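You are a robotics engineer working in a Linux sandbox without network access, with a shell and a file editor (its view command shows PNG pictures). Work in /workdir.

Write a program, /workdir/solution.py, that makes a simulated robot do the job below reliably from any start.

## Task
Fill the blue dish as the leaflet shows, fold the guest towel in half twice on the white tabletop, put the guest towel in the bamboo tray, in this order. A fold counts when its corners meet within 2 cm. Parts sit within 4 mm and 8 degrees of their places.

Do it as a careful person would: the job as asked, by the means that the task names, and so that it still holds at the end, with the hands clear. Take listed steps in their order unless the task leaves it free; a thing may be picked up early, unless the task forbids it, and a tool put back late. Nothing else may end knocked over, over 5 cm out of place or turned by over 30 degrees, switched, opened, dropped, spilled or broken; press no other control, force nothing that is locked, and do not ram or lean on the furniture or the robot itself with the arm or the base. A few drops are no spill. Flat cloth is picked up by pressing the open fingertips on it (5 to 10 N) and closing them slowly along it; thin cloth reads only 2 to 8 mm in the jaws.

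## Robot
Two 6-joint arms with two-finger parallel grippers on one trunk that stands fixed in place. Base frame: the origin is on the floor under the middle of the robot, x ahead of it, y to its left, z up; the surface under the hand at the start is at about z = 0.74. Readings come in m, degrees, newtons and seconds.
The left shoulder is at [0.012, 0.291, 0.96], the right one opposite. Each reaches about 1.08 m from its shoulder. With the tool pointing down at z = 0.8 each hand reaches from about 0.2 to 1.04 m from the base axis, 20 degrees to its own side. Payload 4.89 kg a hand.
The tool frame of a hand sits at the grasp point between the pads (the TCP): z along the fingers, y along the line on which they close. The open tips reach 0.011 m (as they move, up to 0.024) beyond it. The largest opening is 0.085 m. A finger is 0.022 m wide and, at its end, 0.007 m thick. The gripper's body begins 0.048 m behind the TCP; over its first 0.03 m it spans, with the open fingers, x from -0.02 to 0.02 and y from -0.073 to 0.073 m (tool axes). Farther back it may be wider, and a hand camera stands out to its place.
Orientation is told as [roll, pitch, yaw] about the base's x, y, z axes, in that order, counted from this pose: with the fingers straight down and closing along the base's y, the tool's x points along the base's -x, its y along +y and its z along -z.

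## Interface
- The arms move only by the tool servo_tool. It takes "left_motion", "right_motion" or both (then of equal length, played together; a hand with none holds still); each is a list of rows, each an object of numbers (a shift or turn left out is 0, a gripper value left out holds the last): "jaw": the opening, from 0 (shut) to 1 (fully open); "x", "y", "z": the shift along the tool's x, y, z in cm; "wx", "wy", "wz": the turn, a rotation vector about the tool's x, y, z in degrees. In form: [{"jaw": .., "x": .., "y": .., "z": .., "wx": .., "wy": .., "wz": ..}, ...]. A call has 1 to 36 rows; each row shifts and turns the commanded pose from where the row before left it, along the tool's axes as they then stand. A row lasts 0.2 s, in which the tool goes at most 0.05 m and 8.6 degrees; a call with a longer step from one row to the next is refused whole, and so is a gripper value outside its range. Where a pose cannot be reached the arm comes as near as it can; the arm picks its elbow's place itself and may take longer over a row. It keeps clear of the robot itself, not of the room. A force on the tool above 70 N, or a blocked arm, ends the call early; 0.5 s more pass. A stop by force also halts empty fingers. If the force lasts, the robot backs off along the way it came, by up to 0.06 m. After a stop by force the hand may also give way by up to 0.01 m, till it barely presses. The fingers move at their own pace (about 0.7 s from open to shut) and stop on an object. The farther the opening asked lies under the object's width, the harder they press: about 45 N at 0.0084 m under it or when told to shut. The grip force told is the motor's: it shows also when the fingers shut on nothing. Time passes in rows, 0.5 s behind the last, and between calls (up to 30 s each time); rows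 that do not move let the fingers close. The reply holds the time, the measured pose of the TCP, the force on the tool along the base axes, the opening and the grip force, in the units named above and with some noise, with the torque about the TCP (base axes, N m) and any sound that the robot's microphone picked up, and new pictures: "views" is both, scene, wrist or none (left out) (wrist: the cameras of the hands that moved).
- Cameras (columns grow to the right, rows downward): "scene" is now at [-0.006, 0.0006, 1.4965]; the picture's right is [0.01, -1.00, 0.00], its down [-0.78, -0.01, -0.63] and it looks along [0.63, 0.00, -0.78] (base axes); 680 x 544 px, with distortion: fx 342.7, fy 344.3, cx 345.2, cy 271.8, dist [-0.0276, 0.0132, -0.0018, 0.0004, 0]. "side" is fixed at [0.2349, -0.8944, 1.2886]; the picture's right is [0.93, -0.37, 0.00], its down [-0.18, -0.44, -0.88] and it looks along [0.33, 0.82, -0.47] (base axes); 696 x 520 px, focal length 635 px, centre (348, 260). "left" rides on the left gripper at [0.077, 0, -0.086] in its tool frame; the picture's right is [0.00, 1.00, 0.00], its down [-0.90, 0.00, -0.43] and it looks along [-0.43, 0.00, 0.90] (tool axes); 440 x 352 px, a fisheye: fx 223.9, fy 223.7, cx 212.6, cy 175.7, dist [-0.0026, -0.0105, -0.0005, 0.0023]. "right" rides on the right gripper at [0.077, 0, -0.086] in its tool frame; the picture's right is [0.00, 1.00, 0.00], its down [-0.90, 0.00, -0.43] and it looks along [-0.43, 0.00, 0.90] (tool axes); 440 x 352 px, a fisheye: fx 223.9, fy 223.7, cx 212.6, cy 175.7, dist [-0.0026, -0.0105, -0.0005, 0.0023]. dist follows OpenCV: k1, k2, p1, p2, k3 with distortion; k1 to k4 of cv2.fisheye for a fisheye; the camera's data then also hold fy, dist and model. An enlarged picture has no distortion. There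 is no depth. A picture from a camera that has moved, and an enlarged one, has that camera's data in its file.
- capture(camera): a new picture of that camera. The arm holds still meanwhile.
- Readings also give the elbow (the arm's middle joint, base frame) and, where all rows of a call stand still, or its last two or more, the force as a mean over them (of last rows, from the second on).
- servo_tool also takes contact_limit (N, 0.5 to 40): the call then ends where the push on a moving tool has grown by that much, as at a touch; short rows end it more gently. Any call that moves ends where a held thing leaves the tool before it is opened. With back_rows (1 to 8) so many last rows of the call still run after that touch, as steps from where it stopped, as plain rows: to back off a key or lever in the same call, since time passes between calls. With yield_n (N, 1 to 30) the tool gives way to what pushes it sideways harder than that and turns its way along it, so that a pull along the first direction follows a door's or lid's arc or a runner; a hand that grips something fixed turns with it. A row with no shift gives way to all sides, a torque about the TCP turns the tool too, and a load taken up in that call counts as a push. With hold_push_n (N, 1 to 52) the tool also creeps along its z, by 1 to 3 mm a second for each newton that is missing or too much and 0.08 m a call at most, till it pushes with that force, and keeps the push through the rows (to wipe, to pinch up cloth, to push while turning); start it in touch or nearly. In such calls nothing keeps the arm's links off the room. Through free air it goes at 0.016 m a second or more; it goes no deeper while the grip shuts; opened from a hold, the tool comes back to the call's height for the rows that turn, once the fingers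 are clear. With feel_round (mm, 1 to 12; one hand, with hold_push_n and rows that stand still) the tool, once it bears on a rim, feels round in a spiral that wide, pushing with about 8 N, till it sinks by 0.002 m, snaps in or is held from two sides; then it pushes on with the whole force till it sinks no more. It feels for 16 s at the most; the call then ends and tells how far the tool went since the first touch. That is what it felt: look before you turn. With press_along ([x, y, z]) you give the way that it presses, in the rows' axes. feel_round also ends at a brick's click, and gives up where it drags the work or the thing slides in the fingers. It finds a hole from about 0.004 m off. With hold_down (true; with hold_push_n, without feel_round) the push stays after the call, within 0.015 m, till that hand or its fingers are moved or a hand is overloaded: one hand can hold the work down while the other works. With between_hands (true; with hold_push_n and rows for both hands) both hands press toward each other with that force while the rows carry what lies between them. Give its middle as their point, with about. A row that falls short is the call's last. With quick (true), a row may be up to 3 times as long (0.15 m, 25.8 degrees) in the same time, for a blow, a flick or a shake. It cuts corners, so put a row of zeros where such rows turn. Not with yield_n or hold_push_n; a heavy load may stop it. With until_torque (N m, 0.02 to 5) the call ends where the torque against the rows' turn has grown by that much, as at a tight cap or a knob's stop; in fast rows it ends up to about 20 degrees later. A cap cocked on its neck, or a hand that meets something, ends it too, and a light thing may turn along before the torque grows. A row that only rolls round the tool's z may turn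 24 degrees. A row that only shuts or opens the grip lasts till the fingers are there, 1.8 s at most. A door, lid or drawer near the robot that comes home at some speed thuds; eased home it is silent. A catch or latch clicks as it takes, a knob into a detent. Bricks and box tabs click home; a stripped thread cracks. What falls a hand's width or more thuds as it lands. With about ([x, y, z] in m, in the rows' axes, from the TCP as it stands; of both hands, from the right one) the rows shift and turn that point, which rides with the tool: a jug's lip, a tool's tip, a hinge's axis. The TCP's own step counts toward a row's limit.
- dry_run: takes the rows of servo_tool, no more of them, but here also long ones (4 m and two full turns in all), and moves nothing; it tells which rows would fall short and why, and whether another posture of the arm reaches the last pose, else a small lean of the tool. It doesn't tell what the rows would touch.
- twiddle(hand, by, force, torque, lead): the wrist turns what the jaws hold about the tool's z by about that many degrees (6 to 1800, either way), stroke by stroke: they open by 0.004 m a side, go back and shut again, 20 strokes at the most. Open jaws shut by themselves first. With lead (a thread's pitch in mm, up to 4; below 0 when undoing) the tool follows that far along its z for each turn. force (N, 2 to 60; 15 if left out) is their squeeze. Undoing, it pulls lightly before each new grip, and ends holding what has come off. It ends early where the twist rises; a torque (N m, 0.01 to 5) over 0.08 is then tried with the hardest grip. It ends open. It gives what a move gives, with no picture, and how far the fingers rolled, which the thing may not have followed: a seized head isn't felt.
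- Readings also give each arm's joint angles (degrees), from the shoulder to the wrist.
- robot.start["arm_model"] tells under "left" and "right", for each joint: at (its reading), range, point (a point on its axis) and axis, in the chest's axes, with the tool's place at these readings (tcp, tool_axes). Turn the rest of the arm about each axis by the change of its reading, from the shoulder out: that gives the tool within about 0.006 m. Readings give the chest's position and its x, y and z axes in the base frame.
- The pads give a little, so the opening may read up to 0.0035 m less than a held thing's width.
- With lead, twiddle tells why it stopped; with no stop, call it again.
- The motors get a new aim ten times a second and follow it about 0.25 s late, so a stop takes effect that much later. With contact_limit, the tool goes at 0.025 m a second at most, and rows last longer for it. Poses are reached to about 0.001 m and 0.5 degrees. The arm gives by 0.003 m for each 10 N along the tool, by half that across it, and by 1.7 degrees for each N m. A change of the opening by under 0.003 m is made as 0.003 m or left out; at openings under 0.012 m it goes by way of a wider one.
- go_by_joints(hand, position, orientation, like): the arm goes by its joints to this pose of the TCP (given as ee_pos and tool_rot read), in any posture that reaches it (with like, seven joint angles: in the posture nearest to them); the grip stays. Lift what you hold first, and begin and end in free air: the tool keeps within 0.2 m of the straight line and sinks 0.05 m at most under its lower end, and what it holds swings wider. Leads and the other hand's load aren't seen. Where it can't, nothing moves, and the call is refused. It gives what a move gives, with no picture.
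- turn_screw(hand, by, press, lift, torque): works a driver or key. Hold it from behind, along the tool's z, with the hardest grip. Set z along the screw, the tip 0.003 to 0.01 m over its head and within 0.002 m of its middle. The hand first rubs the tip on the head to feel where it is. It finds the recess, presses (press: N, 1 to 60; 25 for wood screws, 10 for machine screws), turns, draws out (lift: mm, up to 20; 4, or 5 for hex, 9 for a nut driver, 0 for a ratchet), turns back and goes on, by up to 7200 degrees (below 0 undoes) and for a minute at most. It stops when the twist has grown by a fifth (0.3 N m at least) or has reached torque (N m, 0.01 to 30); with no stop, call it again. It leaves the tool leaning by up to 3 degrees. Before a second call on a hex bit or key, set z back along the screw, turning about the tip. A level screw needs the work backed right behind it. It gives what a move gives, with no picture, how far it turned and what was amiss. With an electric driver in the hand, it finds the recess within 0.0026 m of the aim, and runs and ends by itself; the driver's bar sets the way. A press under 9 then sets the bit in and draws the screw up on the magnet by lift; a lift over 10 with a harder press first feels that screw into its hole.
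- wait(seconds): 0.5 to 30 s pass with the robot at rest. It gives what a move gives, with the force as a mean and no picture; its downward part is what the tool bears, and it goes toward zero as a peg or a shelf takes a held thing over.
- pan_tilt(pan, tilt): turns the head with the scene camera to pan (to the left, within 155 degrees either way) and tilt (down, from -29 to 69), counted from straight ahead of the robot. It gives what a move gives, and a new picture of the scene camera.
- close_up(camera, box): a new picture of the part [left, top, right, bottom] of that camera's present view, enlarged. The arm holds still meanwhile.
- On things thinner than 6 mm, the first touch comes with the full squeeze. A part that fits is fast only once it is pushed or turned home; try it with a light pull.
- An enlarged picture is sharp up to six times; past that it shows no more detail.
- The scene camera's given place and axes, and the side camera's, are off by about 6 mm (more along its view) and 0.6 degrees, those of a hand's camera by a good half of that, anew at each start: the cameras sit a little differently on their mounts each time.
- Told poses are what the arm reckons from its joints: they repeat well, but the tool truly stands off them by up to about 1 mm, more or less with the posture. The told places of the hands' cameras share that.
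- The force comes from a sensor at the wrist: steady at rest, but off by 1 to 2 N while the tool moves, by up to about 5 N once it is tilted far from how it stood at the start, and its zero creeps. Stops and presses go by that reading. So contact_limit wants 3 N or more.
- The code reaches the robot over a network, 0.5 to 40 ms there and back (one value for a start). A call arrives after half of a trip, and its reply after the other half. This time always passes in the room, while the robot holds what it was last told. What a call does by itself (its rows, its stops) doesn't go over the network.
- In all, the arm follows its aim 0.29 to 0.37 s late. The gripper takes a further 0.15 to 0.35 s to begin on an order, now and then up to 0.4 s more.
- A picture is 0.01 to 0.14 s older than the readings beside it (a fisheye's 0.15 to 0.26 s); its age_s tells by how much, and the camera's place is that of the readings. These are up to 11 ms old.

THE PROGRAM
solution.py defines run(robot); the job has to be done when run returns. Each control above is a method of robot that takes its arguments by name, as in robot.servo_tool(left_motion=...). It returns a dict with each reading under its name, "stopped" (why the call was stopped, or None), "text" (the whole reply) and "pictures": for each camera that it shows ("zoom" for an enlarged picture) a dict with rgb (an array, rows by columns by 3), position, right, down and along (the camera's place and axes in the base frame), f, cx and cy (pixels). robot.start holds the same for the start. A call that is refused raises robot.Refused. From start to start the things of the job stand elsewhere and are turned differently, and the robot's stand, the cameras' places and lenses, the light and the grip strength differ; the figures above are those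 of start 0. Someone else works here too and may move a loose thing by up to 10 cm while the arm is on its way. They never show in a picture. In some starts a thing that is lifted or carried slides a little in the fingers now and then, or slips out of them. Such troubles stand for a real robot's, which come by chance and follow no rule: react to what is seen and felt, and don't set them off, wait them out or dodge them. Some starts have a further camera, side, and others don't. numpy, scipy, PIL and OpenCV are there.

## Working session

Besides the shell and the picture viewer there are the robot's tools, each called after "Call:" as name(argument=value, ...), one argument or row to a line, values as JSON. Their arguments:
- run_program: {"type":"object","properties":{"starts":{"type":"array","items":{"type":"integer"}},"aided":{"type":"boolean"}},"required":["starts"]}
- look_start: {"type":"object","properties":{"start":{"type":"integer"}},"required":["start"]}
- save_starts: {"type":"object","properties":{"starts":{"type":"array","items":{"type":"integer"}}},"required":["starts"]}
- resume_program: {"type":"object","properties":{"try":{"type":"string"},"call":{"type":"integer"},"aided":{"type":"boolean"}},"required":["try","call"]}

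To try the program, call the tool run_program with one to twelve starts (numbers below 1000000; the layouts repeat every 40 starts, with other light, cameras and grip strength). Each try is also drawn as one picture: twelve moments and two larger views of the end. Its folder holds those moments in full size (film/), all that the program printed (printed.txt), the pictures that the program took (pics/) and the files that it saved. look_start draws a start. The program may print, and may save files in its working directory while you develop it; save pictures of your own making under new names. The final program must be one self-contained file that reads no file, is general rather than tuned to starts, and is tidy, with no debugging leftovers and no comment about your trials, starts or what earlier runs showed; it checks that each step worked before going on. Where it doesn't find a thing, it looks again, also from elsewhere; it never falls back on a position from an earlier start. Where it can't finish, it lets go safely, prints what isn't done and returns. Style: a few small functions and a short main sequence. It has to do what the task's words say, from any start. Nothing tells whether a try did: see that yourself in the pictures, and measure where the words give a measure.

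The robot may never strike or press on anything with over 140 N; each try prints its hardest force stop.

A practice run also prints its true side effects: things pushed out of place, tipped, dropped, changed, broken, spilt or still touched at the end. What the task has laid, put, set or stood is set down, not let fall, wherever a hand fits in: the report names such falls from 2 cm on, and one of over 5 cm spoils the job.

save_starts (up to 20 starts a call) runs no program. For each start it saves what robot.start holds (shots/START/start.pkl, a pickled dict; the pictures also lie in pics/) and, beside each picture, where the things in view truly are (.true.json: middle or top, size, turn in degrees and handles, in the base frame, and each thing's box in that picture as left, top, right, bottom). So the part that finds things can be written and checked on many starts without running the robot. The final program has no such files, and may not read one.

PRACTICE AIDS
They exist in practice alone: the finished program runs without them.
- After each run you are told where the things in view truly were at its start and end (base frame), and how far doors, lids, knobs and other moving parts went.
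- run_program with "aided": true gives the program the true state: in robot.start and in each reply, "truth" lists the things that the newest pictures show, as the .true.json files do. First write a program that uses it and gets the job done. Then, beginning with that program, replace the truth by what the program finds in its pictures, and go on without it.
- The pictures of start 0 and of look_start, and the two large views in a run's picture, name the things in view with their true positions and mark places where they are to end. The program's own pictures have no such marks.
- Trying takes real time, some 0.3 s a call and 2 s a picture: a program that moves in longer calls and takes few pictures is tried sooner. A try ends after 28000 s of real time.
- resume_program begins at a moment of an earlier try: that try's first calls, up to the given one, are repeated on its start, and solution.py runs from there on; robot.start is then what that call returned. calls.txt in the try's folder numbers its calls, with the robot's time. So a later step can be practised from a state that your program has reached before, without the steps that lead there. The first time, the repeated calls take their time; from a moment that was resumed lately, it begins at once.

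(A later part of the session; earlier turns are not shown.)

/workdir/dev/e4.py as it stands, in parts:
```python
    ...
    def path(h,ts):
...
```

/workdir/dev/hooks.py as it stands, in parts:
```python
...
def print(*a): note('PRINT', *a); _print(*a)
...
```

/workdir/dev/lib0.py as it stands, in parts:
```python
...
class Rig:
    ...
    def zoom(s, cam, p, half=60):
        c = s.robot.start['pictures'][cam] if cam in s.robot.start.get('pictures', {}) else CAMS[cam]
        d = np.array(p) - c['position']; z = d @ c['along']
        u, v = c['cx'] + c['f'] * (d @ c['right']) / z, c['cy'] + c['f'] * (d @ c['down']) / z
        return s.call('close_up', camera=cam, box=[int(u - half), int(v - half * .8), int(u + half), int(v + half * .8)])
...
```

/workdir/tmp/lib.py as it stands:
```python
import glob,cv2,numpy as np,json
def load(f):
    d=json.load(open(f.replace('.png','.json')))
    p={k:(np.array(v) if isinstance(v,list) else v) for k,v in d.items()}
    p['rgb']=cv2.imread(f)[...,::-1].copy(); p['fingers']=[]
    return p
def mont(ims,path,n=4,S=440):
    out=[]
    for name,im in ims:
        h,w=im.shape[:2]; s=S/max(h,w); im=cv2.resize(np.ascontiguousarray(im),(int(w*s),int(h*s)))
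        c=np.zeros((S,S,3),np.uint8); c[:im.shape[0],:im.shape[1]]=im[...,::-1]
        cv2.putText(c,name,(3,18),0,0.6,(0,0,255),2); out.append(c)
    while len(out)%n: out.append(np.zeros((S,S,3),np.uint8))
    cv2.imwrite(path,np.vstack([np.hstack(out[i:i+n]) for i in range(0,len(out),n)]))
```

View /workdir/tmp/a.png

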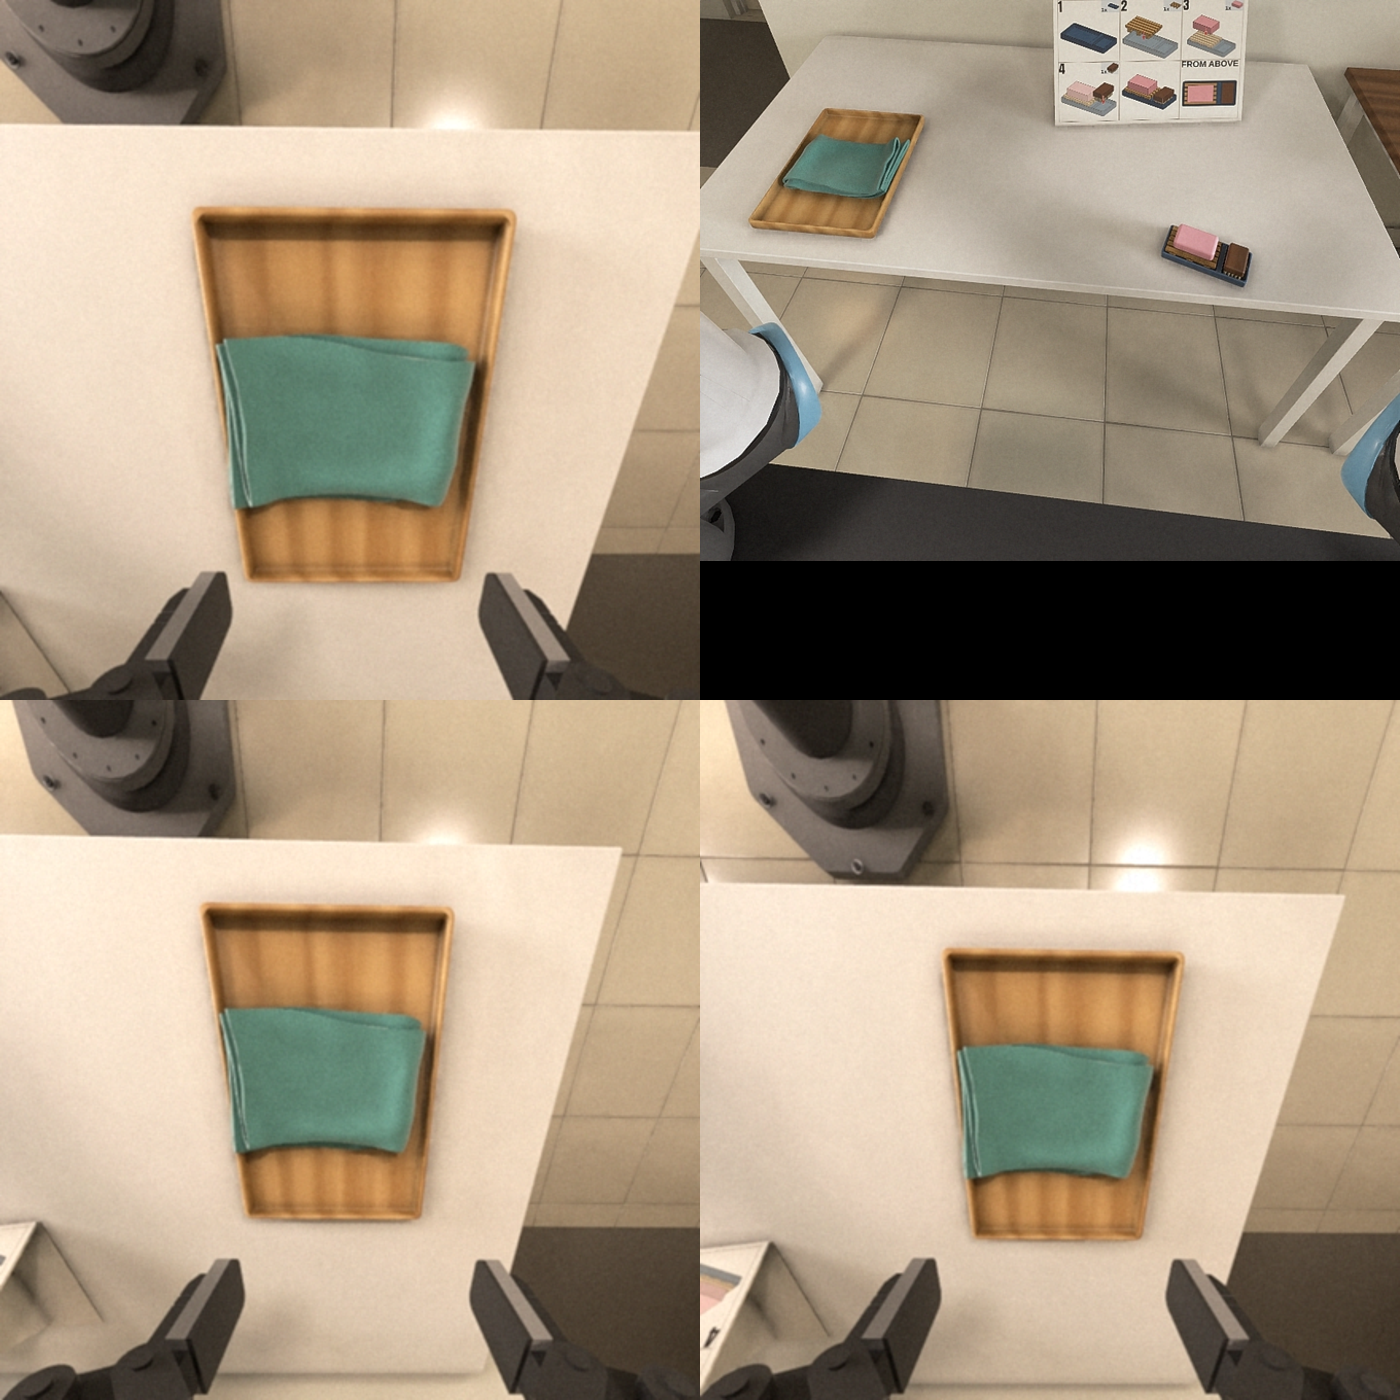

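Call:
run_program(
  starts=[588,589,590,591,592,593,594,595,596,597,598,599],
)

```text
start 588: the program ran to its end; ended at 360 s after 190 calls; force stops 0; side effects: none; picture: runs/055_start588/film.png
truly, at the start (base frame, m): guest dish middle [0.578, -0.376, 0.748], turned 35.0 degrees; slatted drainer middle [0.757, -0.329, 0.748], turned -88.0 degrees; guest soap middle [0.574, -0.162, 0.751], turned 75.0 degrees; guest nailbrush middle [0.785, -0.155, 0.754], turned 83.0 degrees; guest towel middle [0.624, 0.115, 0.743], its own corners [[0.462, 0.318, 0.743], [0.504, -0.1, 0.743], [0.78, -0.084, 0.743], [0.737, 0.335, 0.743]], 100% lying open; white tabletop top [0.77, 0.1, 0.74], turned -90.0 degrees; bamboo tray top [0.63, 0.485, 0.745], turned -90.0 degrees; leaflet middle [0.971, -0.25, 0.873], turned -85.0 degrees
truly, at the end (base frame, m): guest dish middle [0.578, -0.376, 0.748], turned 35.0 degrees; slatted drainer middle [0.559, -0.389, 0.753], turned 34.0 degrees; guest soap middle [0.559, -0.388, 0.773], turned 35.0 degrees; guest nailbrush middle [0.617, -0.348, 0.759], turned 35.0 degrees; guest towel middle [0.627, 0.49, 0.757], its own corners [[0.56, 0.396, 0.776], [0.567, 0.39, 0.748], [0.566, 0.391, 0.754], [0.575, 0.404, 0.758]], 28% lying open; white tabletop top [0.77, 0.1, 0.74], turned -90.0 degrees; bamboo tray top [0.63, 0.485, 0.745], turned -90.0 degrees; bamboo tray middle [0.63, 0.485, 0.751], turned -90.0 degrees

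start 589: the program ran to its end; ended at 408 s after 210 calls; force stops 0; side effects: none; picture: runs/055_start589/film.png
truly, at the start (base frame, m): guest dish middle [0.7, -0.219, 0.748], turned -179.0 degrees; slatted drainer middle [0.679, -0.347, 0.748], turned -47.0 degrees; guest soap middle [0.524, -0.363, 0.751], turned 116.0 degrees; guest nailbrush middle [0.842, -0.27, 0.754], turned 154.0 degrees; guest towel middle [0.721, 0.068, 0.743], its own corners [[0.562, 0.274, 0.743], [0.598, -0.146, 0.743], [0.874, -0.133, 0.743], [0.837, 0.286, 0.743]], 100% lying open; white tabletop top [0.82, 0.1, 0.74], turned -90.0 degrees; bamboo tray top [0.68, 0.485, 0.745], turned -90.0 degrees; bamboo tray middle [0.68, 0.485, 0.751], turned -90.0 degrees
truly, at the end (base frame, m): guest dish middle [0.7, -0.219, 0.748], turned -179.0 degrees; slatted drainer middle [0.723, -0.219, 0.753], turned 1.0 degrees; guest soap middle [0.724, -0.22, 0.773], turned -179.0 degrees; guest nailbrush middle [0.651, -0.22, 0.759], turned -180.0 degrees; guest towel middle [0.67, 0.49, 0.758], its own corners [[0.595, 0.397, 0.768], [0.605, 0.395, 0.748], [0.602, 0.395, 0.754], [0.6, 0.39, 0.759]], 27% lying open; white tabletop top [0.82, 0.1, 0.74], turned -90.0 degrees; bamboo tray top [0.68, 0.485, 0.745], turned -90.0 degrees

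start 590: the program ran to its end; ended at 378 s after 199 calls; force stops 0; side effects: none; picture: runs/055_start590/film.png
truly, at the start (base frame, m): guest dish middle [0.611, -0.289, 0.748], turned 53.0 degrees; slatted drainer middle [0.743, -0.172, 0.748], turned -81.0 degrees; guest soap middle [0.838, -0.215, 0.751], turned 20.0 degrees; guest nailbrush middle [0.733, -0.35, 0.754], turned 156.0 degrees; guest towel middle [0.757, 0.11, 0.743], its own corners [[0.576, 0.297, 0.743], [0.656, -0.116, 0.743], [0.929, -0.074, 0.743], [0.849, 0.339, 0.743]], 100% lying open; white tabletop top [0.87, 0.1, 0.74], turned -90.0 degrees; bamboo tray top [0.73, 0.485, 0.745], turned -90.0 degrees; bamboo tray middle [0.73, 0.485, 0.751], turned -90.0 degrees
truly, at the end (base frame, m): guest dish middle [0.611, -0.289, 0.748], turned 53.0 degrees; slatted drainer middle [0.597, -0.308, 0.753], turned 53.0 degrees; guest soap middle [0.597, -0.308, 0.773], turned 53.0 degrees; guest nailbrush middle [0.639, -0.252, 0.759], turned -127.0 degrees; guest towel middle [0.724, 0.488, 0.757], its own corners [[0.659, 0.393, 0.771], [0.659, 0.392, 0.748], [0.659, 0.387, 0.753], [0.659, 0.385, 0.759]], 26% lying open; white tabletop top [0.87, 0.1, 0.74], turned -90.0 degrees; bamboo tray top [0.73, 0.485, 0.745], turned -90.0 degrees

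start 591: the program ran to its end; ended at 404 s after 197 calls; force stops 0; side effects: none; picture: runs/055_start591/film.png
truly, at the start (base frame, m): guest dish middle [0.726, -0.316, 0.748], turned 90.0 degrees; slatted drainer middle [0.845, -0.295, 0.748], turned -24.0 degrees; guest soap middle [0.869, -0.437, 0.751], turned 94.0 degrees; guest nailbrush middle [0.652, -0.442, 0.754], turned 26.0 degrees; guest towel middle [0.762, 0.008, 0.743], its own corners [[0.571, 0.186, 0.743], [0.673, -0.223, 0.743], [0.944, -0.166, 0.743], [0.841, 0.242, 0.743]], 100% lying open; white tabletop top [0.87, 0.0, 0.74], turned -90.0 degrees; bamboo tray top [0.73, 0.385, 0.745], turned -90.0 degrees; bamboo tray middle [0.73, 0.385, 0.751], turned -90.0 degrees
truly, at the end (base frame, m): guest dish middle [0.726, -0.316, 0.748], turned 90.0 degrees; slatted drainer middle [0.727, -0.339, 0.753], turned -90.0 degrees; guest soap middle [0.727, -0.34, 0.773], turned 90.0 degrees; guest nailbrush middle [0.726, -0.266, 0.759], turned -89.0 degrees; guest towel middle [0.724, 0.392, 0.758], its own corners [[0.654, 0.3, 0.768], [0.656, 0.296, 0.748], [0.656, 0.294, 0.754], [0.657, 0.293, 0.759]], 26% lying open; white tabletop top [0.87, 0.0, 0.74], turned -90.0 degrees; bamboo tray top [0.73, 0.385, 0.745], turned -90.0 degrees

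start 592: the program ran to its end; ended at 388 s after 194 calls; force stops 0; side effects: none; picture: runs/055_start592/film.png
truly, at the start (base frame, m): guest dish middle [0.668, -0.23, 0.748], turned -77.0 degrees; slatted drainer middle [0.812, -0.156, 0.748], turned 179.0 degrees; guest soap middle [0.792, -0.274, 0.751], turned 105.0 degrees; guest nailbrush middle [0.78, -0.386, 0.754], turned 131.0 degrees; guest towel middle [0.72, 0.116, 0.743], its own corners [[0.543, 0.307, 0.743], [0.614, -0.108, 0.743], [0.888, -0.072, 0.743], [0.817, 0.343, 0.743]], 100% lying open; white tabletop top [0.82, 0.1, 0.74], turned -90.0 degrees; bamboo tray top [0.68, 0.485, 0.745], turned -90.0 degrees
truly, at the end (base frame, m): guest dish middle [0.668, -0.23, 0.748], turned -77.0 degrees; slatted drainer middle [0.662, -0.206, 0.753], turned 103.0 degrees; guest soap middle [0.664, -0.207, 0.773], turned 103.0 degrees; guest nailbrush middle [0.678, -0.276, 0.759], turned 103.0 degrees; guest towel middle [0.677, 0.487, 0.757], its own corners [[0.615, 0.387, 0.768], [0.615, 0.389, 0.748], [0.616, 0.385, 0.754], [0.618, 0.382, 0.759]], 27% lying open; white tabletop top [0.82, 0.1, 0.74], turned -90.0 degrees; bamboo tray top [0.68, 0.485, 0.745], turned -90.0 degrees

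start 593: the program ran to its end; ended at 395 s after 210 calls; force stops 0; side effects: none; picture: runs/055_start593/film.png
truly, at the start (base frame, m): guest dish middle [0.657, -0.506, 0.748], turned -157.0 degrees; slatted drainer middle [0.683, -0.37, 0.748], turned 116.0 degrees; guest soap middle [0.86, -0.365, 0.751], turned 81.0 degrees; guest nailbrush middle [0.596, -0.323, 0.754], turned 89.0 degrees; guest towel middle [0.726, -0.062, 0.743], its own corners [[0.557, 0.136, 0.743], [0.613, -0.281, 0.743], [0.888, -0.256, 0.743], [0.832, 0.161, 0.743]], 100% lying open; white tabletop top [0.87, -0.05, 0.74], turned -90.0 degrees; bamboo tray top [0.73, 0.335, 0.745], turned -90.0 degrees
truly, at the end (base frame, m): guest dish middle [0.657, -0.506, 0.748], turned -157.0 degrees; slatted drainer middle [0.679, -0.498, 0.753], turned -158.0 degrees; guest soap middle [0.68, -0.497, 0.773], turned 22.0 degrees; guest nailbrush middle [0.613, -0.524, 0.759], turned 22.0 degrees; guest towel middle [0.721, 0.338, 0.757], its own corners [[0.652, 0.246, 0.77], [0.652, 0.245, 0.748], [0.65, 0.244, 0.754], [0.652, 0.239, 0.759]], 26% lying open; white tabletop top [0.87, -0.05, 0.74], turned -90.0 degrees; bamboo tray top [0.73, 0.335, 0.745], turned -90.0 degrees
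Trying again: the soap is not in the fingers

start 594: the program ran to its end; ended at 452 s after 238 calls; force stops 0; side effects: none; picture: runs/055_start594/film.png
truly, at the start (base frame, m): guest dish middle [0.662, -0.357, 0.748], turned -24.0 degrees; slatted drainer middle [0.679, -0.214, 0.748], turned -58.0 degrees; guest soap middle [0.887, -0.266, 0.751], turned -16.0 degrees; guest nailbrush middle [0.856, -0.177, 0.754], turned 1.0 degrees; guest towel middle [0.726, 0.108, 0.743], its own corners [[0.547, 0.297, 0.743], [0.623, -0.117, 0.743], [0.897, -0.077, 0.743], [0.82, 0.337, 0.743]], 100% lying open; white tabletop top [0.87, 0.1, 0.74], turned -90.0 degrees; bamboo tray top [0.73, 0.485, 0.745], turned -90.0 degrees; bamboo tray middle [0.73, 0.485, 0.751], turned -90.0 degrees
truly, at the end (base frame, m): guest dish middle [0.662, -0.357, 0.748], turned -24.0 degrees; slatted drainer middle [0.641, -0.348, 0.753], turned -24.0 degrees; guest soap middle [0.641, -0.348, 0.773], turned -24.0 degrees; guest nailbrush middle [0.707, -0.377, 0.759], turned -24.0 degrees; guest towel middle [0.721, 0.482, 0.758], its own corners [[0.651, 0.394, 0.769], [0.654, 0.383, 0.748], [0.653, 0.384, 0.754], [0.653, 0.383, 0.759]], 27% lying open; white tabletop top [0.87, 0.1, 0.74], turned -90.0 degrees; bamboo tray top [0.73, 0.485, 0.745], turned -90.0 degrees
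Trying again: stopped in row 6 (right hand): the held thing left the tool; the commanded pose is now the measured one
Trying again: stopped in row 7 (right hand): the held thing left the tool; the commanded pose is now the measured one

start 595: the program ran to its end; ended at 518 s after 257 calls; force stops 0; side effects: none; picture: runs/055_start595/film.png
truly, at the start (base frame, m): guest dish middle [0.597, -0.226, 0.748], turned -102.0 degrees; slatted drainer middle [0.746, -0.206, 0.748], turned -23.0 degrees; guest soap middle [0.761, -0.342, 0.751], turned 130.0 degrees; guest nailbrush middle [0.502, -0.273, 0.754], turned 65.0 degrees; guest towel middle [0.666, 0.095, 0.743], its own corners [[0.497, 0.293, 0.743], [0.551, -0.124, 0.743], [0.827, -0.099, 0.743], [0.772, 0.318, 0.743]], 100% lying open; white tabletop top [0.82, 0.1, 0.74], turned -90.0 degrees; bamboo tray top [0.68, 0.485, 0.745], turned -90.0 degrees; bamboo tray middle [0.68, 0.485, 0.751], turned -90.0 degrees
truly, at the end (base frame, m): guest dish middle [0.597, -0.226, 0.748], turned -102.0 degrees; slatted drainer middle [0.602, -0.205, 0.753], turned 79.0 degrees; guest soap middle [0.602, -0.204, 0.773], turned -102.0 degrees; guest nailbrush middle [0.588, -0.273, 0.759], turned 78.0 degrees; guest towel middle [0.678, 0.489, 0.757], its own corners [[0.615, 0.387, 0.768], [0.622, 0.388, 0.748], [0.619, 0.386, 0.754], [0.619, 0.383, 0.759]], 27% lying open; white tabletop top [0.82, 0.1, 0.74], turned -90.0 degrees; bamboo tray top [0.68, 0.485, 0.745], turned -90.0 degrees
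Trying again: stopped in row 6 (right hand): the held thing left the tool; the commanded pose is now the measured one
Trying again: the drainer is not in the fingers
Trying again: stopped in row 4 (right hand): the held thing left the tool; the commanded pose is now the measured one

start 596: the program ran to its end; ended at 424 s after 220 calls; force stops 0; side effects: none; picture: runs/055_start596/film.png
truly, at the start (base frame, m): guest dish middle [0.617, -0.319, 0.748], turned 86.0 degrees; slatted drainer middle [0.725, -0.22, 0.748], turned -99.0 degrees; guest soap middle [0.821, -0.251, 0.751], turned -12.0 degrees; guest nailbrush middle [0.719, -0.356, 0.754], turned 16.0 degrees; guest towel middle [0.746, 0.125, 0.743], its own corners [[0.568, 0.315, 0.743], [0.642, -0.099, 0.743], [0.916, -0.061, 0.743], [0.841, 0.353, 0.743]], 100% lying open; white tabletop top [0.87, 0.1, 0.74], turned -90.0 degrees; bamboo tray top [0.73, 0.485, 0.745], turned -90.0 degrees; bamboo tray middle [0.73, 0.485, 0.751], turned -90.0 degrees
truly, at the end (base frame, m): guest dish middle [0.617, -0.319, 0.748], turned 86.0 degrees; slatted drainer middle [0.616, -0.344, 0.753], turned -94.0 degrees; guest soap middle [0.615, -0.342, 0.773], turned 86.0 degrees; guest nailbrush middle [0.62, -0.271, 0.759], turned 86.0 degrees; guest towel middle [0.725, 0.485, 0.757], its own corners [[0.658, 0.387, 0.771], [0.662, 0.387, 0.748], [0.661, 0.383, 0.754], [0.659, 0.382, 0.759]], 27% lying open; white tabletop top [0.87, 0.1, 0.74], turned -90.0 degrees; bamboo tray top [0.73, 0.485, 0.745], turned -90.0 degrees
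Trying again: the soap is not in the fingers

start 597: the program ran to its end; ended at 412 s after 205 calls; force stops 0; side effects: none; picture: runs/055_start597/film.png
truly, at the start (base frame, m): guest dish middle [0.641, -0.168, 0.748], turned -8.0 degrees; slatted drainer middle [0.841, -0.218, 0.748], turned -97.0 degrees; guest soap middle [0.617, -0.346, 0.751], turned 93.0 degrees; guest nailbrush middle [0.812, -0.394, 0.754], turned -108.0 degrees; guest towel middle [0.747, 0.12, 0.743], its own corners [[0.574, 0.314, 0.743], [0.637, -0.102, 0.743], [0.912, -0.07, 0.743], [0.848, 0.345, 0.743]], 100% lying open; white tabletop top [0.87, 0.1, 0.74], turned -90.0 degrees; bamboo tray top [0.73, 0.485, 0.745], turned -90.0 degrees; bamboo tray middle [0.73, 0.485, 0.751], turned -90.0 degrees
truly, at the end (base frame, m): guest dish middle [0.641, -0.168, 0.748], turned -8.0 degrees; slatted drainer middle [0.619, -0.165, 0.753], turned 172.0 degrees; guest soap middle [0.618, -0.165, 0.773], turned 172.0 degrees; guest nailbrush middle [0.69, -0.175, 0.759], turned 172.0 degrees; guest towel middle [0.73, 0.488, 0.757], its own corners [[0.673, 0.382, 0.77], [0.671, 0.389, 0.748], [0.673, 0.389, 0.754], [0.678, 0.379, 0.758]], 26% lying open; white tabletop top [0.87, 0.1, 0.74], turned -90.0 degrees; bamboo tray top [0.73, 0.485, 0.745], turned -90.0 degrees
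Trying again: stopped in row 5 (right hand): the held thing left the tool; the commanded pose is now the measured one

start 598: the program ran to its end; ended at 392 s after 201 calls; force stops 0; side effects: none; picture: runs/055_start598/film.png
truly, at the start (base frame, m): guest dish middle [0.528, -0.249, 0.748], turned 73.0 degrees; slatted drainer middle [0.706, -0.116, 0.748], turned -28.0 degrees; guest soap middle [0.802, -0.223, 0.751], turned 135.0 degrees; guest nailbrush middle [0.749, -0.311, 0.754], turned -98.0 degrees; guest towel middle [0.724, 0.155, 0.743], its own corners [[0.56, 0.358, 0.743], [0.604, -0.061, 0.743], [0.879, -0.043, 0.743], [0.836, 0.375, 0.743]], 100% lying open; white tabletop top [0.82, 0.15, 0.74], turned -90.0 degrees; bamboo tray top [0.68, 0.535, 0.745], turned -90.0 degrees
truly, at the end (base frame, m): guest dish middle [0.528, -0.249, 0.748], turned 73.0 degrees; slatted drainer middle [0.522, -0.271, 0.753], turned 74.0 degrees; guest soap middle [0.522, -0.27, 0.773], turned -106.0 degrees; guest nailbrush middle [0.542, -0.204, 0.759], turned -107.0 degrees; guest towel middle [0.675, 0.541, 0.758], its own corners [[0.605, 0.451, 0.768], [0.61, 0.443, 0.748], [0.61, 0.441, 0.754], [0.61, 0.44, 0.759]], 26% lying open; white tabletop top [0.82, 0.15, 0.74], turned -90.0 degrees; bamboo tray top [0.68, 0.535, 0.745], turned -90.0 degrees; bamboo tray middle [0.68, 0.535, 0.751], turned -90.0 degrees

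start 599: the program ran to its end; ended at 383 s after 192 calls; force stops 0; side effects: none; picture: runs/055_start599/film.png
truly, at the start (base frame, m): guest dish middle [0.611, -0.368, 0.748], turned -141.0 degrees; slatted drainer middle [0.581, -0.512, 0.748], turned 87.0 degrees; guest soap middle [0.767, -0.479, 0.751], turned 141.0 degrees; guest nailbrush middle [0.735, -0.316, 0.754], turned -178.0 degrees; guest towel middle [0.626, -0.036, 0.743], its own corners [[0.452, 0.158, 0.743], [0.517, -0.258, 0.743], [0.792, -0.226, 0.743], [0.726, 0.19, 0.743]], 100% lying open; white tabletop top [0.77, -0.05, 0.74], turned -90.0 degrees; bamboo tray top [0.63, 0.335, 0.745], turned -90.0 degrees; bamboo tray middle [0.63, 0.335, 0.751], turned -90.0 degrees
truly, at the end (base frame, m): guest dish middle [0.611, -0.368, 0.748], turned -141.0 degrees; slatted drainer middle [0.63, -0.354, 0.753], turned 39.0 degrees; guest soap middle [0.63, -0.355, 0.773], turned -141.0 degrees; guest nailbrush middle [0.574, -0.399, 0.759], turned -142.0 degrees; guest towel middle [0.624, 0.34, 0.757], its own corners [[0.559, 0.243, 0.769], [0.56, 0.243, 0.748], [0.558, 0.239, 0.754], [0.561, 0.237, 0.759]], 26% lying open; white tabletop top [0.77, -0.05, 0.74], turned -90.0 degrees; bamboo tray top [0.63, 0.335, 0.745], turned -90.0 degrees
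```

```bash
cd /workdir && cat tmp/ends.py; cat tmp/tv2.py; python3 tmp/ends.py 055
```

```text
import sys; sys.path.insert(0,'tmp')
from lib import *
ims=[]
for d in sorted(sum([glob.glob(f'runs/{r}_*') for r in sys.argv[1:]],[])):
    fs=sorted(glob.glob(d+'/pics/*zoom.png')); P=[json.load(open(f[:-3]+'json'))['position'] for f in fs]
    k=next((i for i,p in enumerate(P) if p[1]>0.25 and p[2]<1.4),len(P))
    j=[i for i in range(k) if P[i][2]<1.4][-2]
    a=load(fs[j])['rgb']; h,w=a.shape[:2]; b=load(fs[-1])['rgb']; H,W=b.shape[:2]
    ims+=[(d[-3:],a[int(h*.25):,int(w*.15):int(w*.9)]),('',b[int(H*.25):int(H*.8),int(W*.22):int(W*.78)])]
mont(ims,'tmp/a.png',12,135)
import sys; sys.path.insert(0,'tmp')
from lib import *
exec(open('tmp/cur.py').read())
ims=[]
for d in sys.argv[1:]:
    for f in sorted(glob.glob(f'runs/{d}/pics/*zoom.png'))[-17:]:
        p=load(f)
        if not 1.08<p['position'][2]<1.16 : continue
        p['white']=white_in(p['rgb'])
        o=outlines(p,colour_mask(p,TOWEL))
        if not o: continue
        t=cloth(on_level(p,o[0],0.01)*[1,1,0])
        if t.extent[1]>0.2: continue
        R=0.24 if t.extent[0]>0.3 else 0.14
        g=np.mgrid[R*.6:-R*.6:-R/250,R:-R:-R/250]
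        P=np.stack([g[0]+t.middle[0],g[1]+t.middle[1],0*g[0]+0.755],-1)
        im=cv2.remap(p['rgb'],project(p,P)[0].astype(np.float32),None,cv2.INTER_CUBIC)
        ims.append((d[-3:]+' '+f[-12:-9]+' %.0f %.0f'%tuple(t.extent*1000),im))
out=[]
for n,im in ims:
    im=np.ascontiguousarray(im[:300,:500,::-1]); cv2.putText(im,n,(3,18),0,0.6,(0,0,255),2); out.append(cv2.resize(im,(400,240)))
while len(out)%4: out.append(out[0]*0)
cv2.imwrite('tmp/a.png',np.vstack([np.hstack(out[i:i+4]) for i in range(0,len(out),4)]))
```

View /workdir/tmp/a.png

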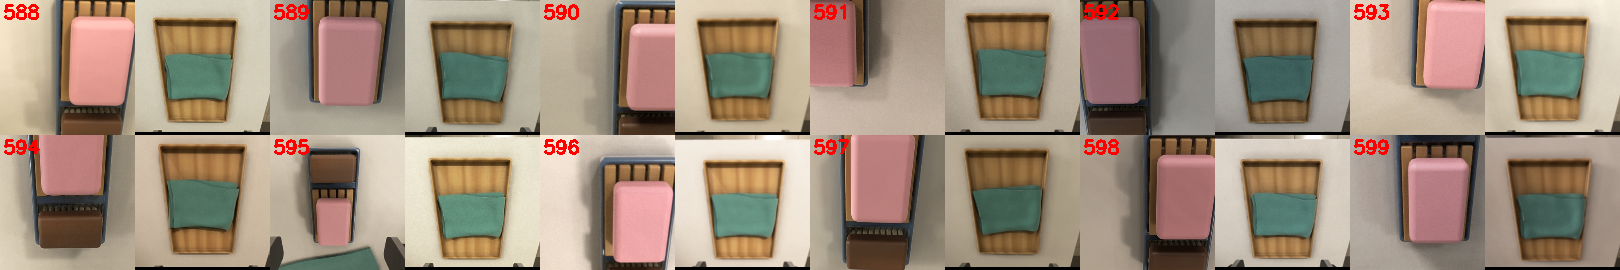

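```bash
cd /workdir && cp solution.py tmp/cur.py && python3 tmp/tv2.py 055_start588 055_start594 055_start597 055_start598
```

```text
(no output)
```

View /workdir/tmp/a.png

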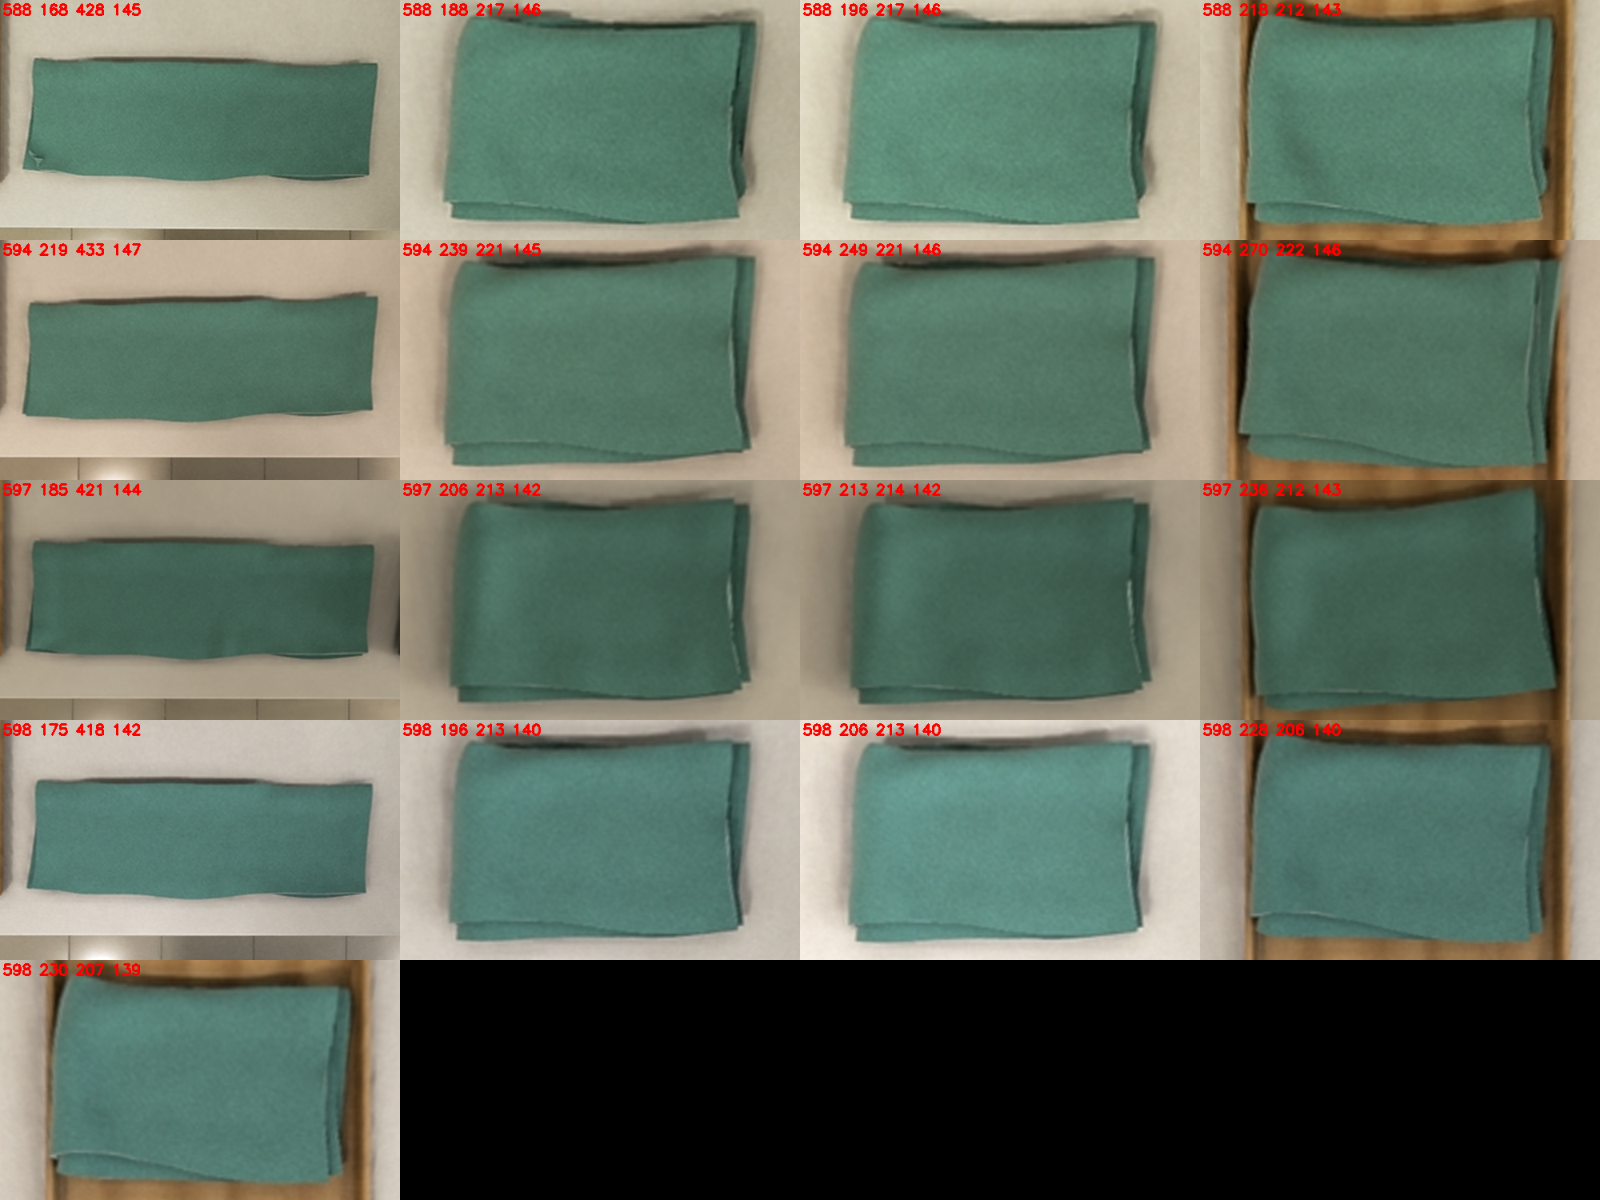

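```bash
cd /workdir && ls runs/055_start588/pics | grep png | tail -22 | tr '\n' ' '; python3 - <<'E'
import sys; sys.path.insert(0,'tmp')
from lib import *
import glob
fs=sorted(glob.glob('runs/055_start588/pics/*zoom.png'))
ims=[]
for f in fs[-20:-8]:
    p=load(f); print(f,np.round(p['position'],3),p['rgb'].shape)
    ims.append((f[-12:-9],p['rgb']))
mont(ims,'tmp/a.png',4,400)
E
```

```text
126_zoom.png 129_zoom.png 131_zoom.png 143_zoom.png 145_zoom.png 150_zoom.png 151_zoom.png 155_zoom.png 156_zoom.png 166_zoom.png 168_zoom.png 172_zoom.png 177_zoom.png 186_zoom.png 188_zoom.png 192_zoom.png 194_zoom.png 196_zoom.png 200_zoom.png 214_zoom.png 216_zoom.png 218_zoom.png runs/055_start588/pics/131_zoom.png [0.551 0.118 1.136] (440, 440, 3)
runs/055_start588/pics/143_zoom.png [-0.007  0.009  1.496] (545, 680, 3)
runs/055_start588/pics/145_zoom.png [0.535 0.125 1.136] (440, 440, 3)
runs/055_start588/pics/150_zoom.png [0.731 0.377 0.855] (440, 440, 3)
runs/055_start588/pics/151_zoom.png [ 0.729 -0.142  0.857] (440, 440, 3)
runs/055_start588/pics/155_zoom.png [0.631 0.377 0.945] (440, 440, 3)
runs/055_start588/pics/156_zoom.png [ 0.637 -0.138  0.945] (440, 440, 3)
runs/055_start588/pics/166_zoom.png [-0.007  0.009  1.496] (545, 680, 3)
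runs/055_start588/pics/168_zoom.png [0.481 0.127 1.136] (440, 440, 3)
runs/055_start588/pics/172_zoom.png [0.47  0.333 0.858] (440, 440, 3)
runs/055_start588/pics/177_zoom.png [0.47  0.256 0.989] (440, 440, 3)
runs/055_start588/pics/186_zoom.png [-0.007  0.009  1.496] (545, 680, 3)
```

View /workdir/tmp/a.png

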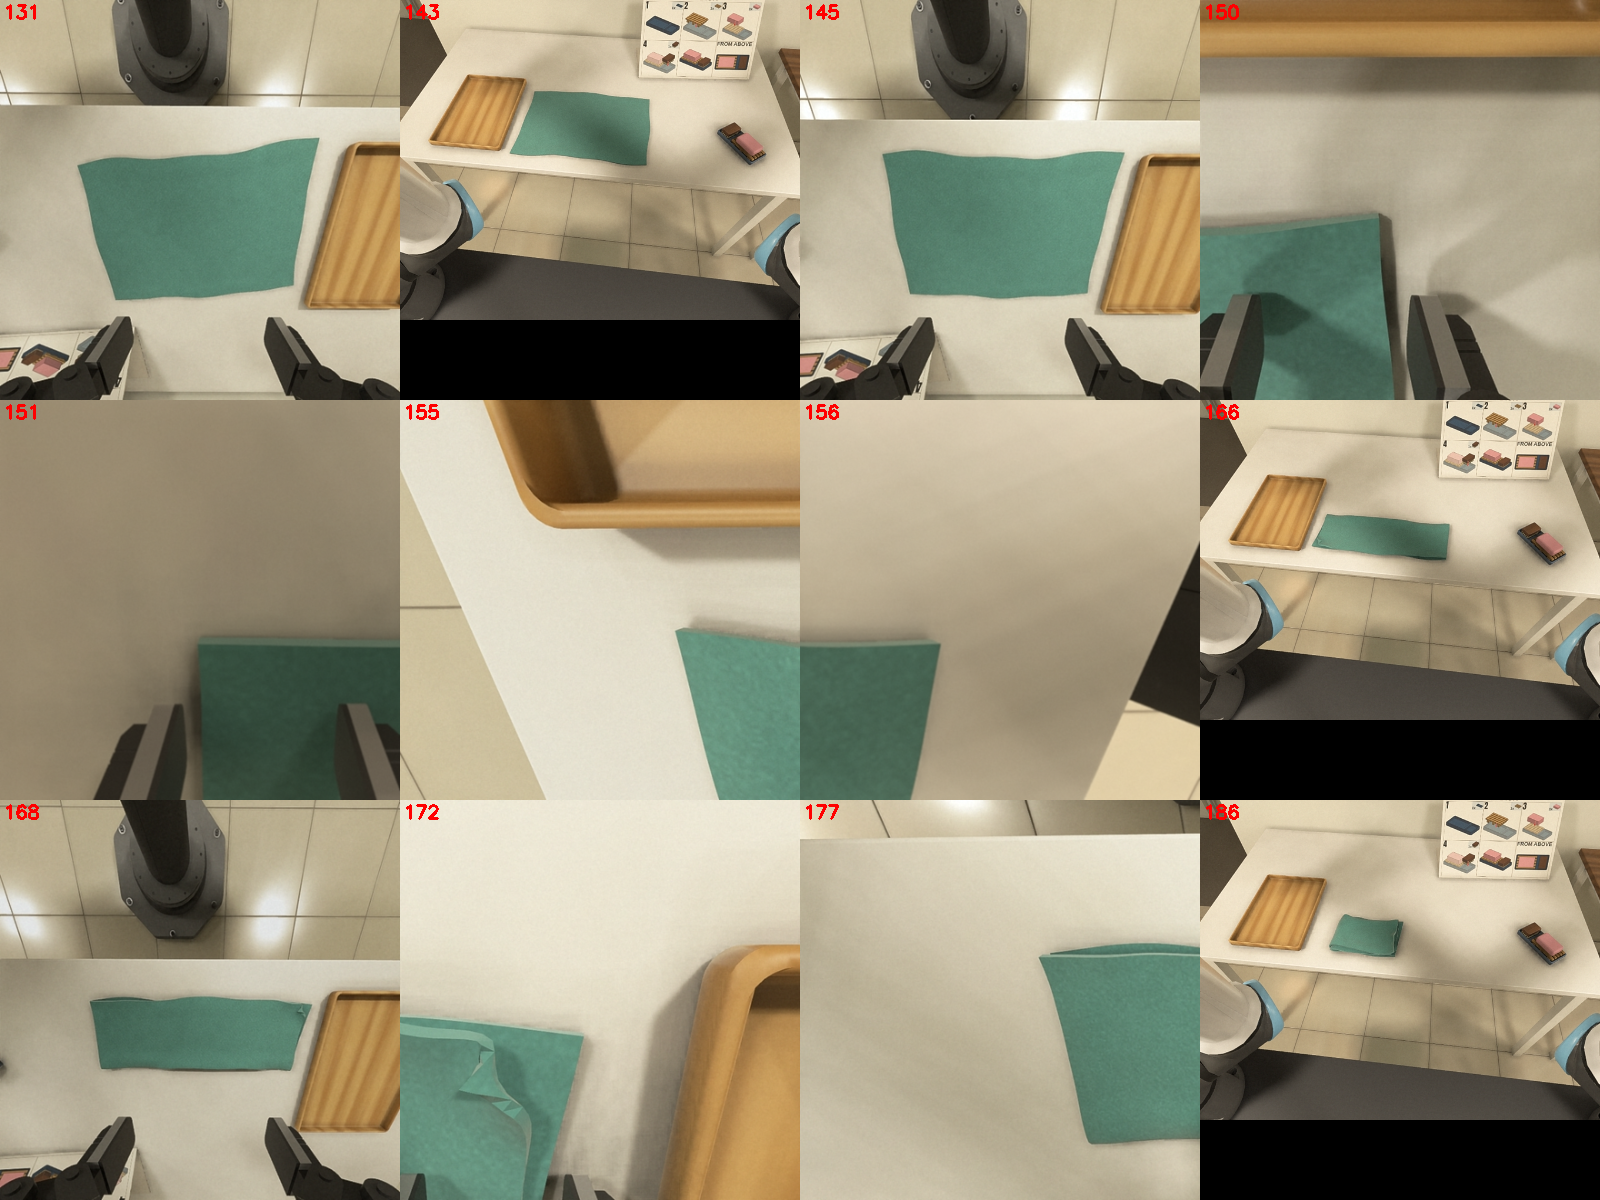

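```bash
cd /workdir && ls good dev tmp | head -120; grep -l "def ruck" good/* runs/*/solution.py 2>/dev/null | tail -3; f=$(grep -l "def ruck" good/* runs/*/solution.py 2>/dev/null | tail -1); grep -n -A22 "def ruck" $f; grep -n "ruck" $f; cat tmp/build.sh; sed -n 125,160p runs/055_start588/calls.txt
```

```text
dev:
e1.py
e2.py
e3.py
e4.py
e5.py
e6.py
hooks.py
lib0.py
m_brush.py
m_carry.py
m_dish.py
m_drop.py
m_pat.py
m_pinch.py
m_ruck.py
m_ruck2.py
m_towel.py
vis0.py

good:
solution_031.py
solution_042.py
solution_047.py
solution_050.py
solution_053.py
solution_054.py

tmp:
a.png
after.py
b.png
b_vision_old.py
b_vision_prev.py
bdrop.sh
build.sh
cast.npy
cast.py
cast2.py
cur.py
dishres.py
dr.sh
ends.py
f_towel_dev.py
f_towel_with_ruck.py
fold1.json
lib.py
m0.png
m1.png
m2.png
meas.py
meas2.py
mk.py
mk2.py
mont.py
pe.py
pics.py
pn.py
prev.py
r25.png
r31.png
r34.png
r36.png
r37.png
sheet.py
sp.py
src_024b
src_before_recovery
src_final1
st2.py
stages.py
t1.py
t10.py
t11.py
t12.py
t13.py
t14.py
t15.py
t16.py
t2.py
t20.py
t3.py
t3b.py
t4.py
t5.py
t6.py
t7.py
t8.py
t9.py
tags.py
tl.sh
tv.py
tv2.py
w.json
w.npy
white.pkl
white.py
white2.py
runs/046_start39/solution.py
runs/046_start5/solution.py
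runs/046_start7/solution.py
795:def ruck(rig, towel, side):
796-    """How sharply the shade changes, per millimetre, just inside a near corner, where the upper layer should lie flat."""
797-    centre = at(corner(towel, side, -1), 2 * LAYER)
798-    picture = rig.look("left", centre, 0.11)
799-    ahead, inward = np.mgrid[18:62, 22:66, 0:1][:2] / 1000
800-    pixels = project(picture, centre + ahead * towel.ahead - side * inward * towel.left)[0]
801-    grey = cv2.remap(cv2.GaussianBlur(picture["rgb"].mean(-1), (0, 0), 1), pixels.astype(np.float32), None, cv2.INTER_LINEAR)
802-    return np.percentile(np.hypot(*np.gradient(np.log(cv2.GaussianBlur(grey, (0, 0), 1.5) + 4))), 97)
803-
804-
805-def second_fold(rig, towel):
806-    """Lift the left end, which draws the strip away from the dish, and lay it on the right end where that then lies."""
807-    pinch_left_edge(rig, towel, 0.36, 2, 0.045, 8)
808-    start, yaw = rig.tips("left"), rig.pose("left")[3]
809-    across = (start - corner(towel, 1, -1)) @ towel.ahead
810-    rig.move({"left": aim("left", at(start + towel.left * 0.03, 0.2), yaw, 0)}, 0.012)
811-    rig.move({"left": aim("left", at(start - towel.left * 0.06, 0.14), yaw, 0)}, 0.012)
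812-    check_hold(rig, ["left"])
813-    top = rig.tips("left")
814-    lying = towel._replace(outline=towel_outline(rig, "left", top - towel.left * 0.21, 0.11, LAYER))
815-    near, far = corner(lying, -1, -1), corner(lying, -1, 1)
816-    if not (0.1 < distance(near, far) < 0.18 and (top - near) @ towel.left > 0.12):
817-        raise Failed("the towel's right end is not to be seen")
795:def ruck(rig, towel, side):
cd /workdir; cat src/*.py "$@" dev/hooks.py > solution.py; python3 -c "exec(open('/workdir/solution.py').read())"
125 237.2 s servo_tool
126 240.0 s servo_tool
127 240.0 s close_up
128 240.1 s close_up
129 242.9 s servo_tool
130 244.4 s servo_tool
131 246.4 s servo_tool
132 248.1 s servo_tool
133 250.1 s servo_tool
134 251.3 s servo_tool
135 252.5 s servo_tool
136 256.6 s servo_tool
137 256.6 s close_up
138 260.1 s servo_tool
139 260.1 s close_up
140 262.6 s servo_tool
141 264.5 s servo_tool
142 268.1 s servo_tool
143 268.1 s close_up
144 272.8 s servo_tool
145 277.0 s servo_tool
146 279.6 s servo_tool
147 279.7 s close_up
148 283.6 s servo_tool
149 285.0 s servo_tool
150 287.6 s servo_tool
151 289.1 s servo_tool
152 290.9 s servo_tool
153 292.1 s servo_tool
154 296.1 s servo_tool
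155 296.2 s close_up
156 299.5 s servo_tool
157 299.5 s close_up
158 302.8 s servo_tool
159 305.0 s servo_tool
160 305.0 s close_up
```

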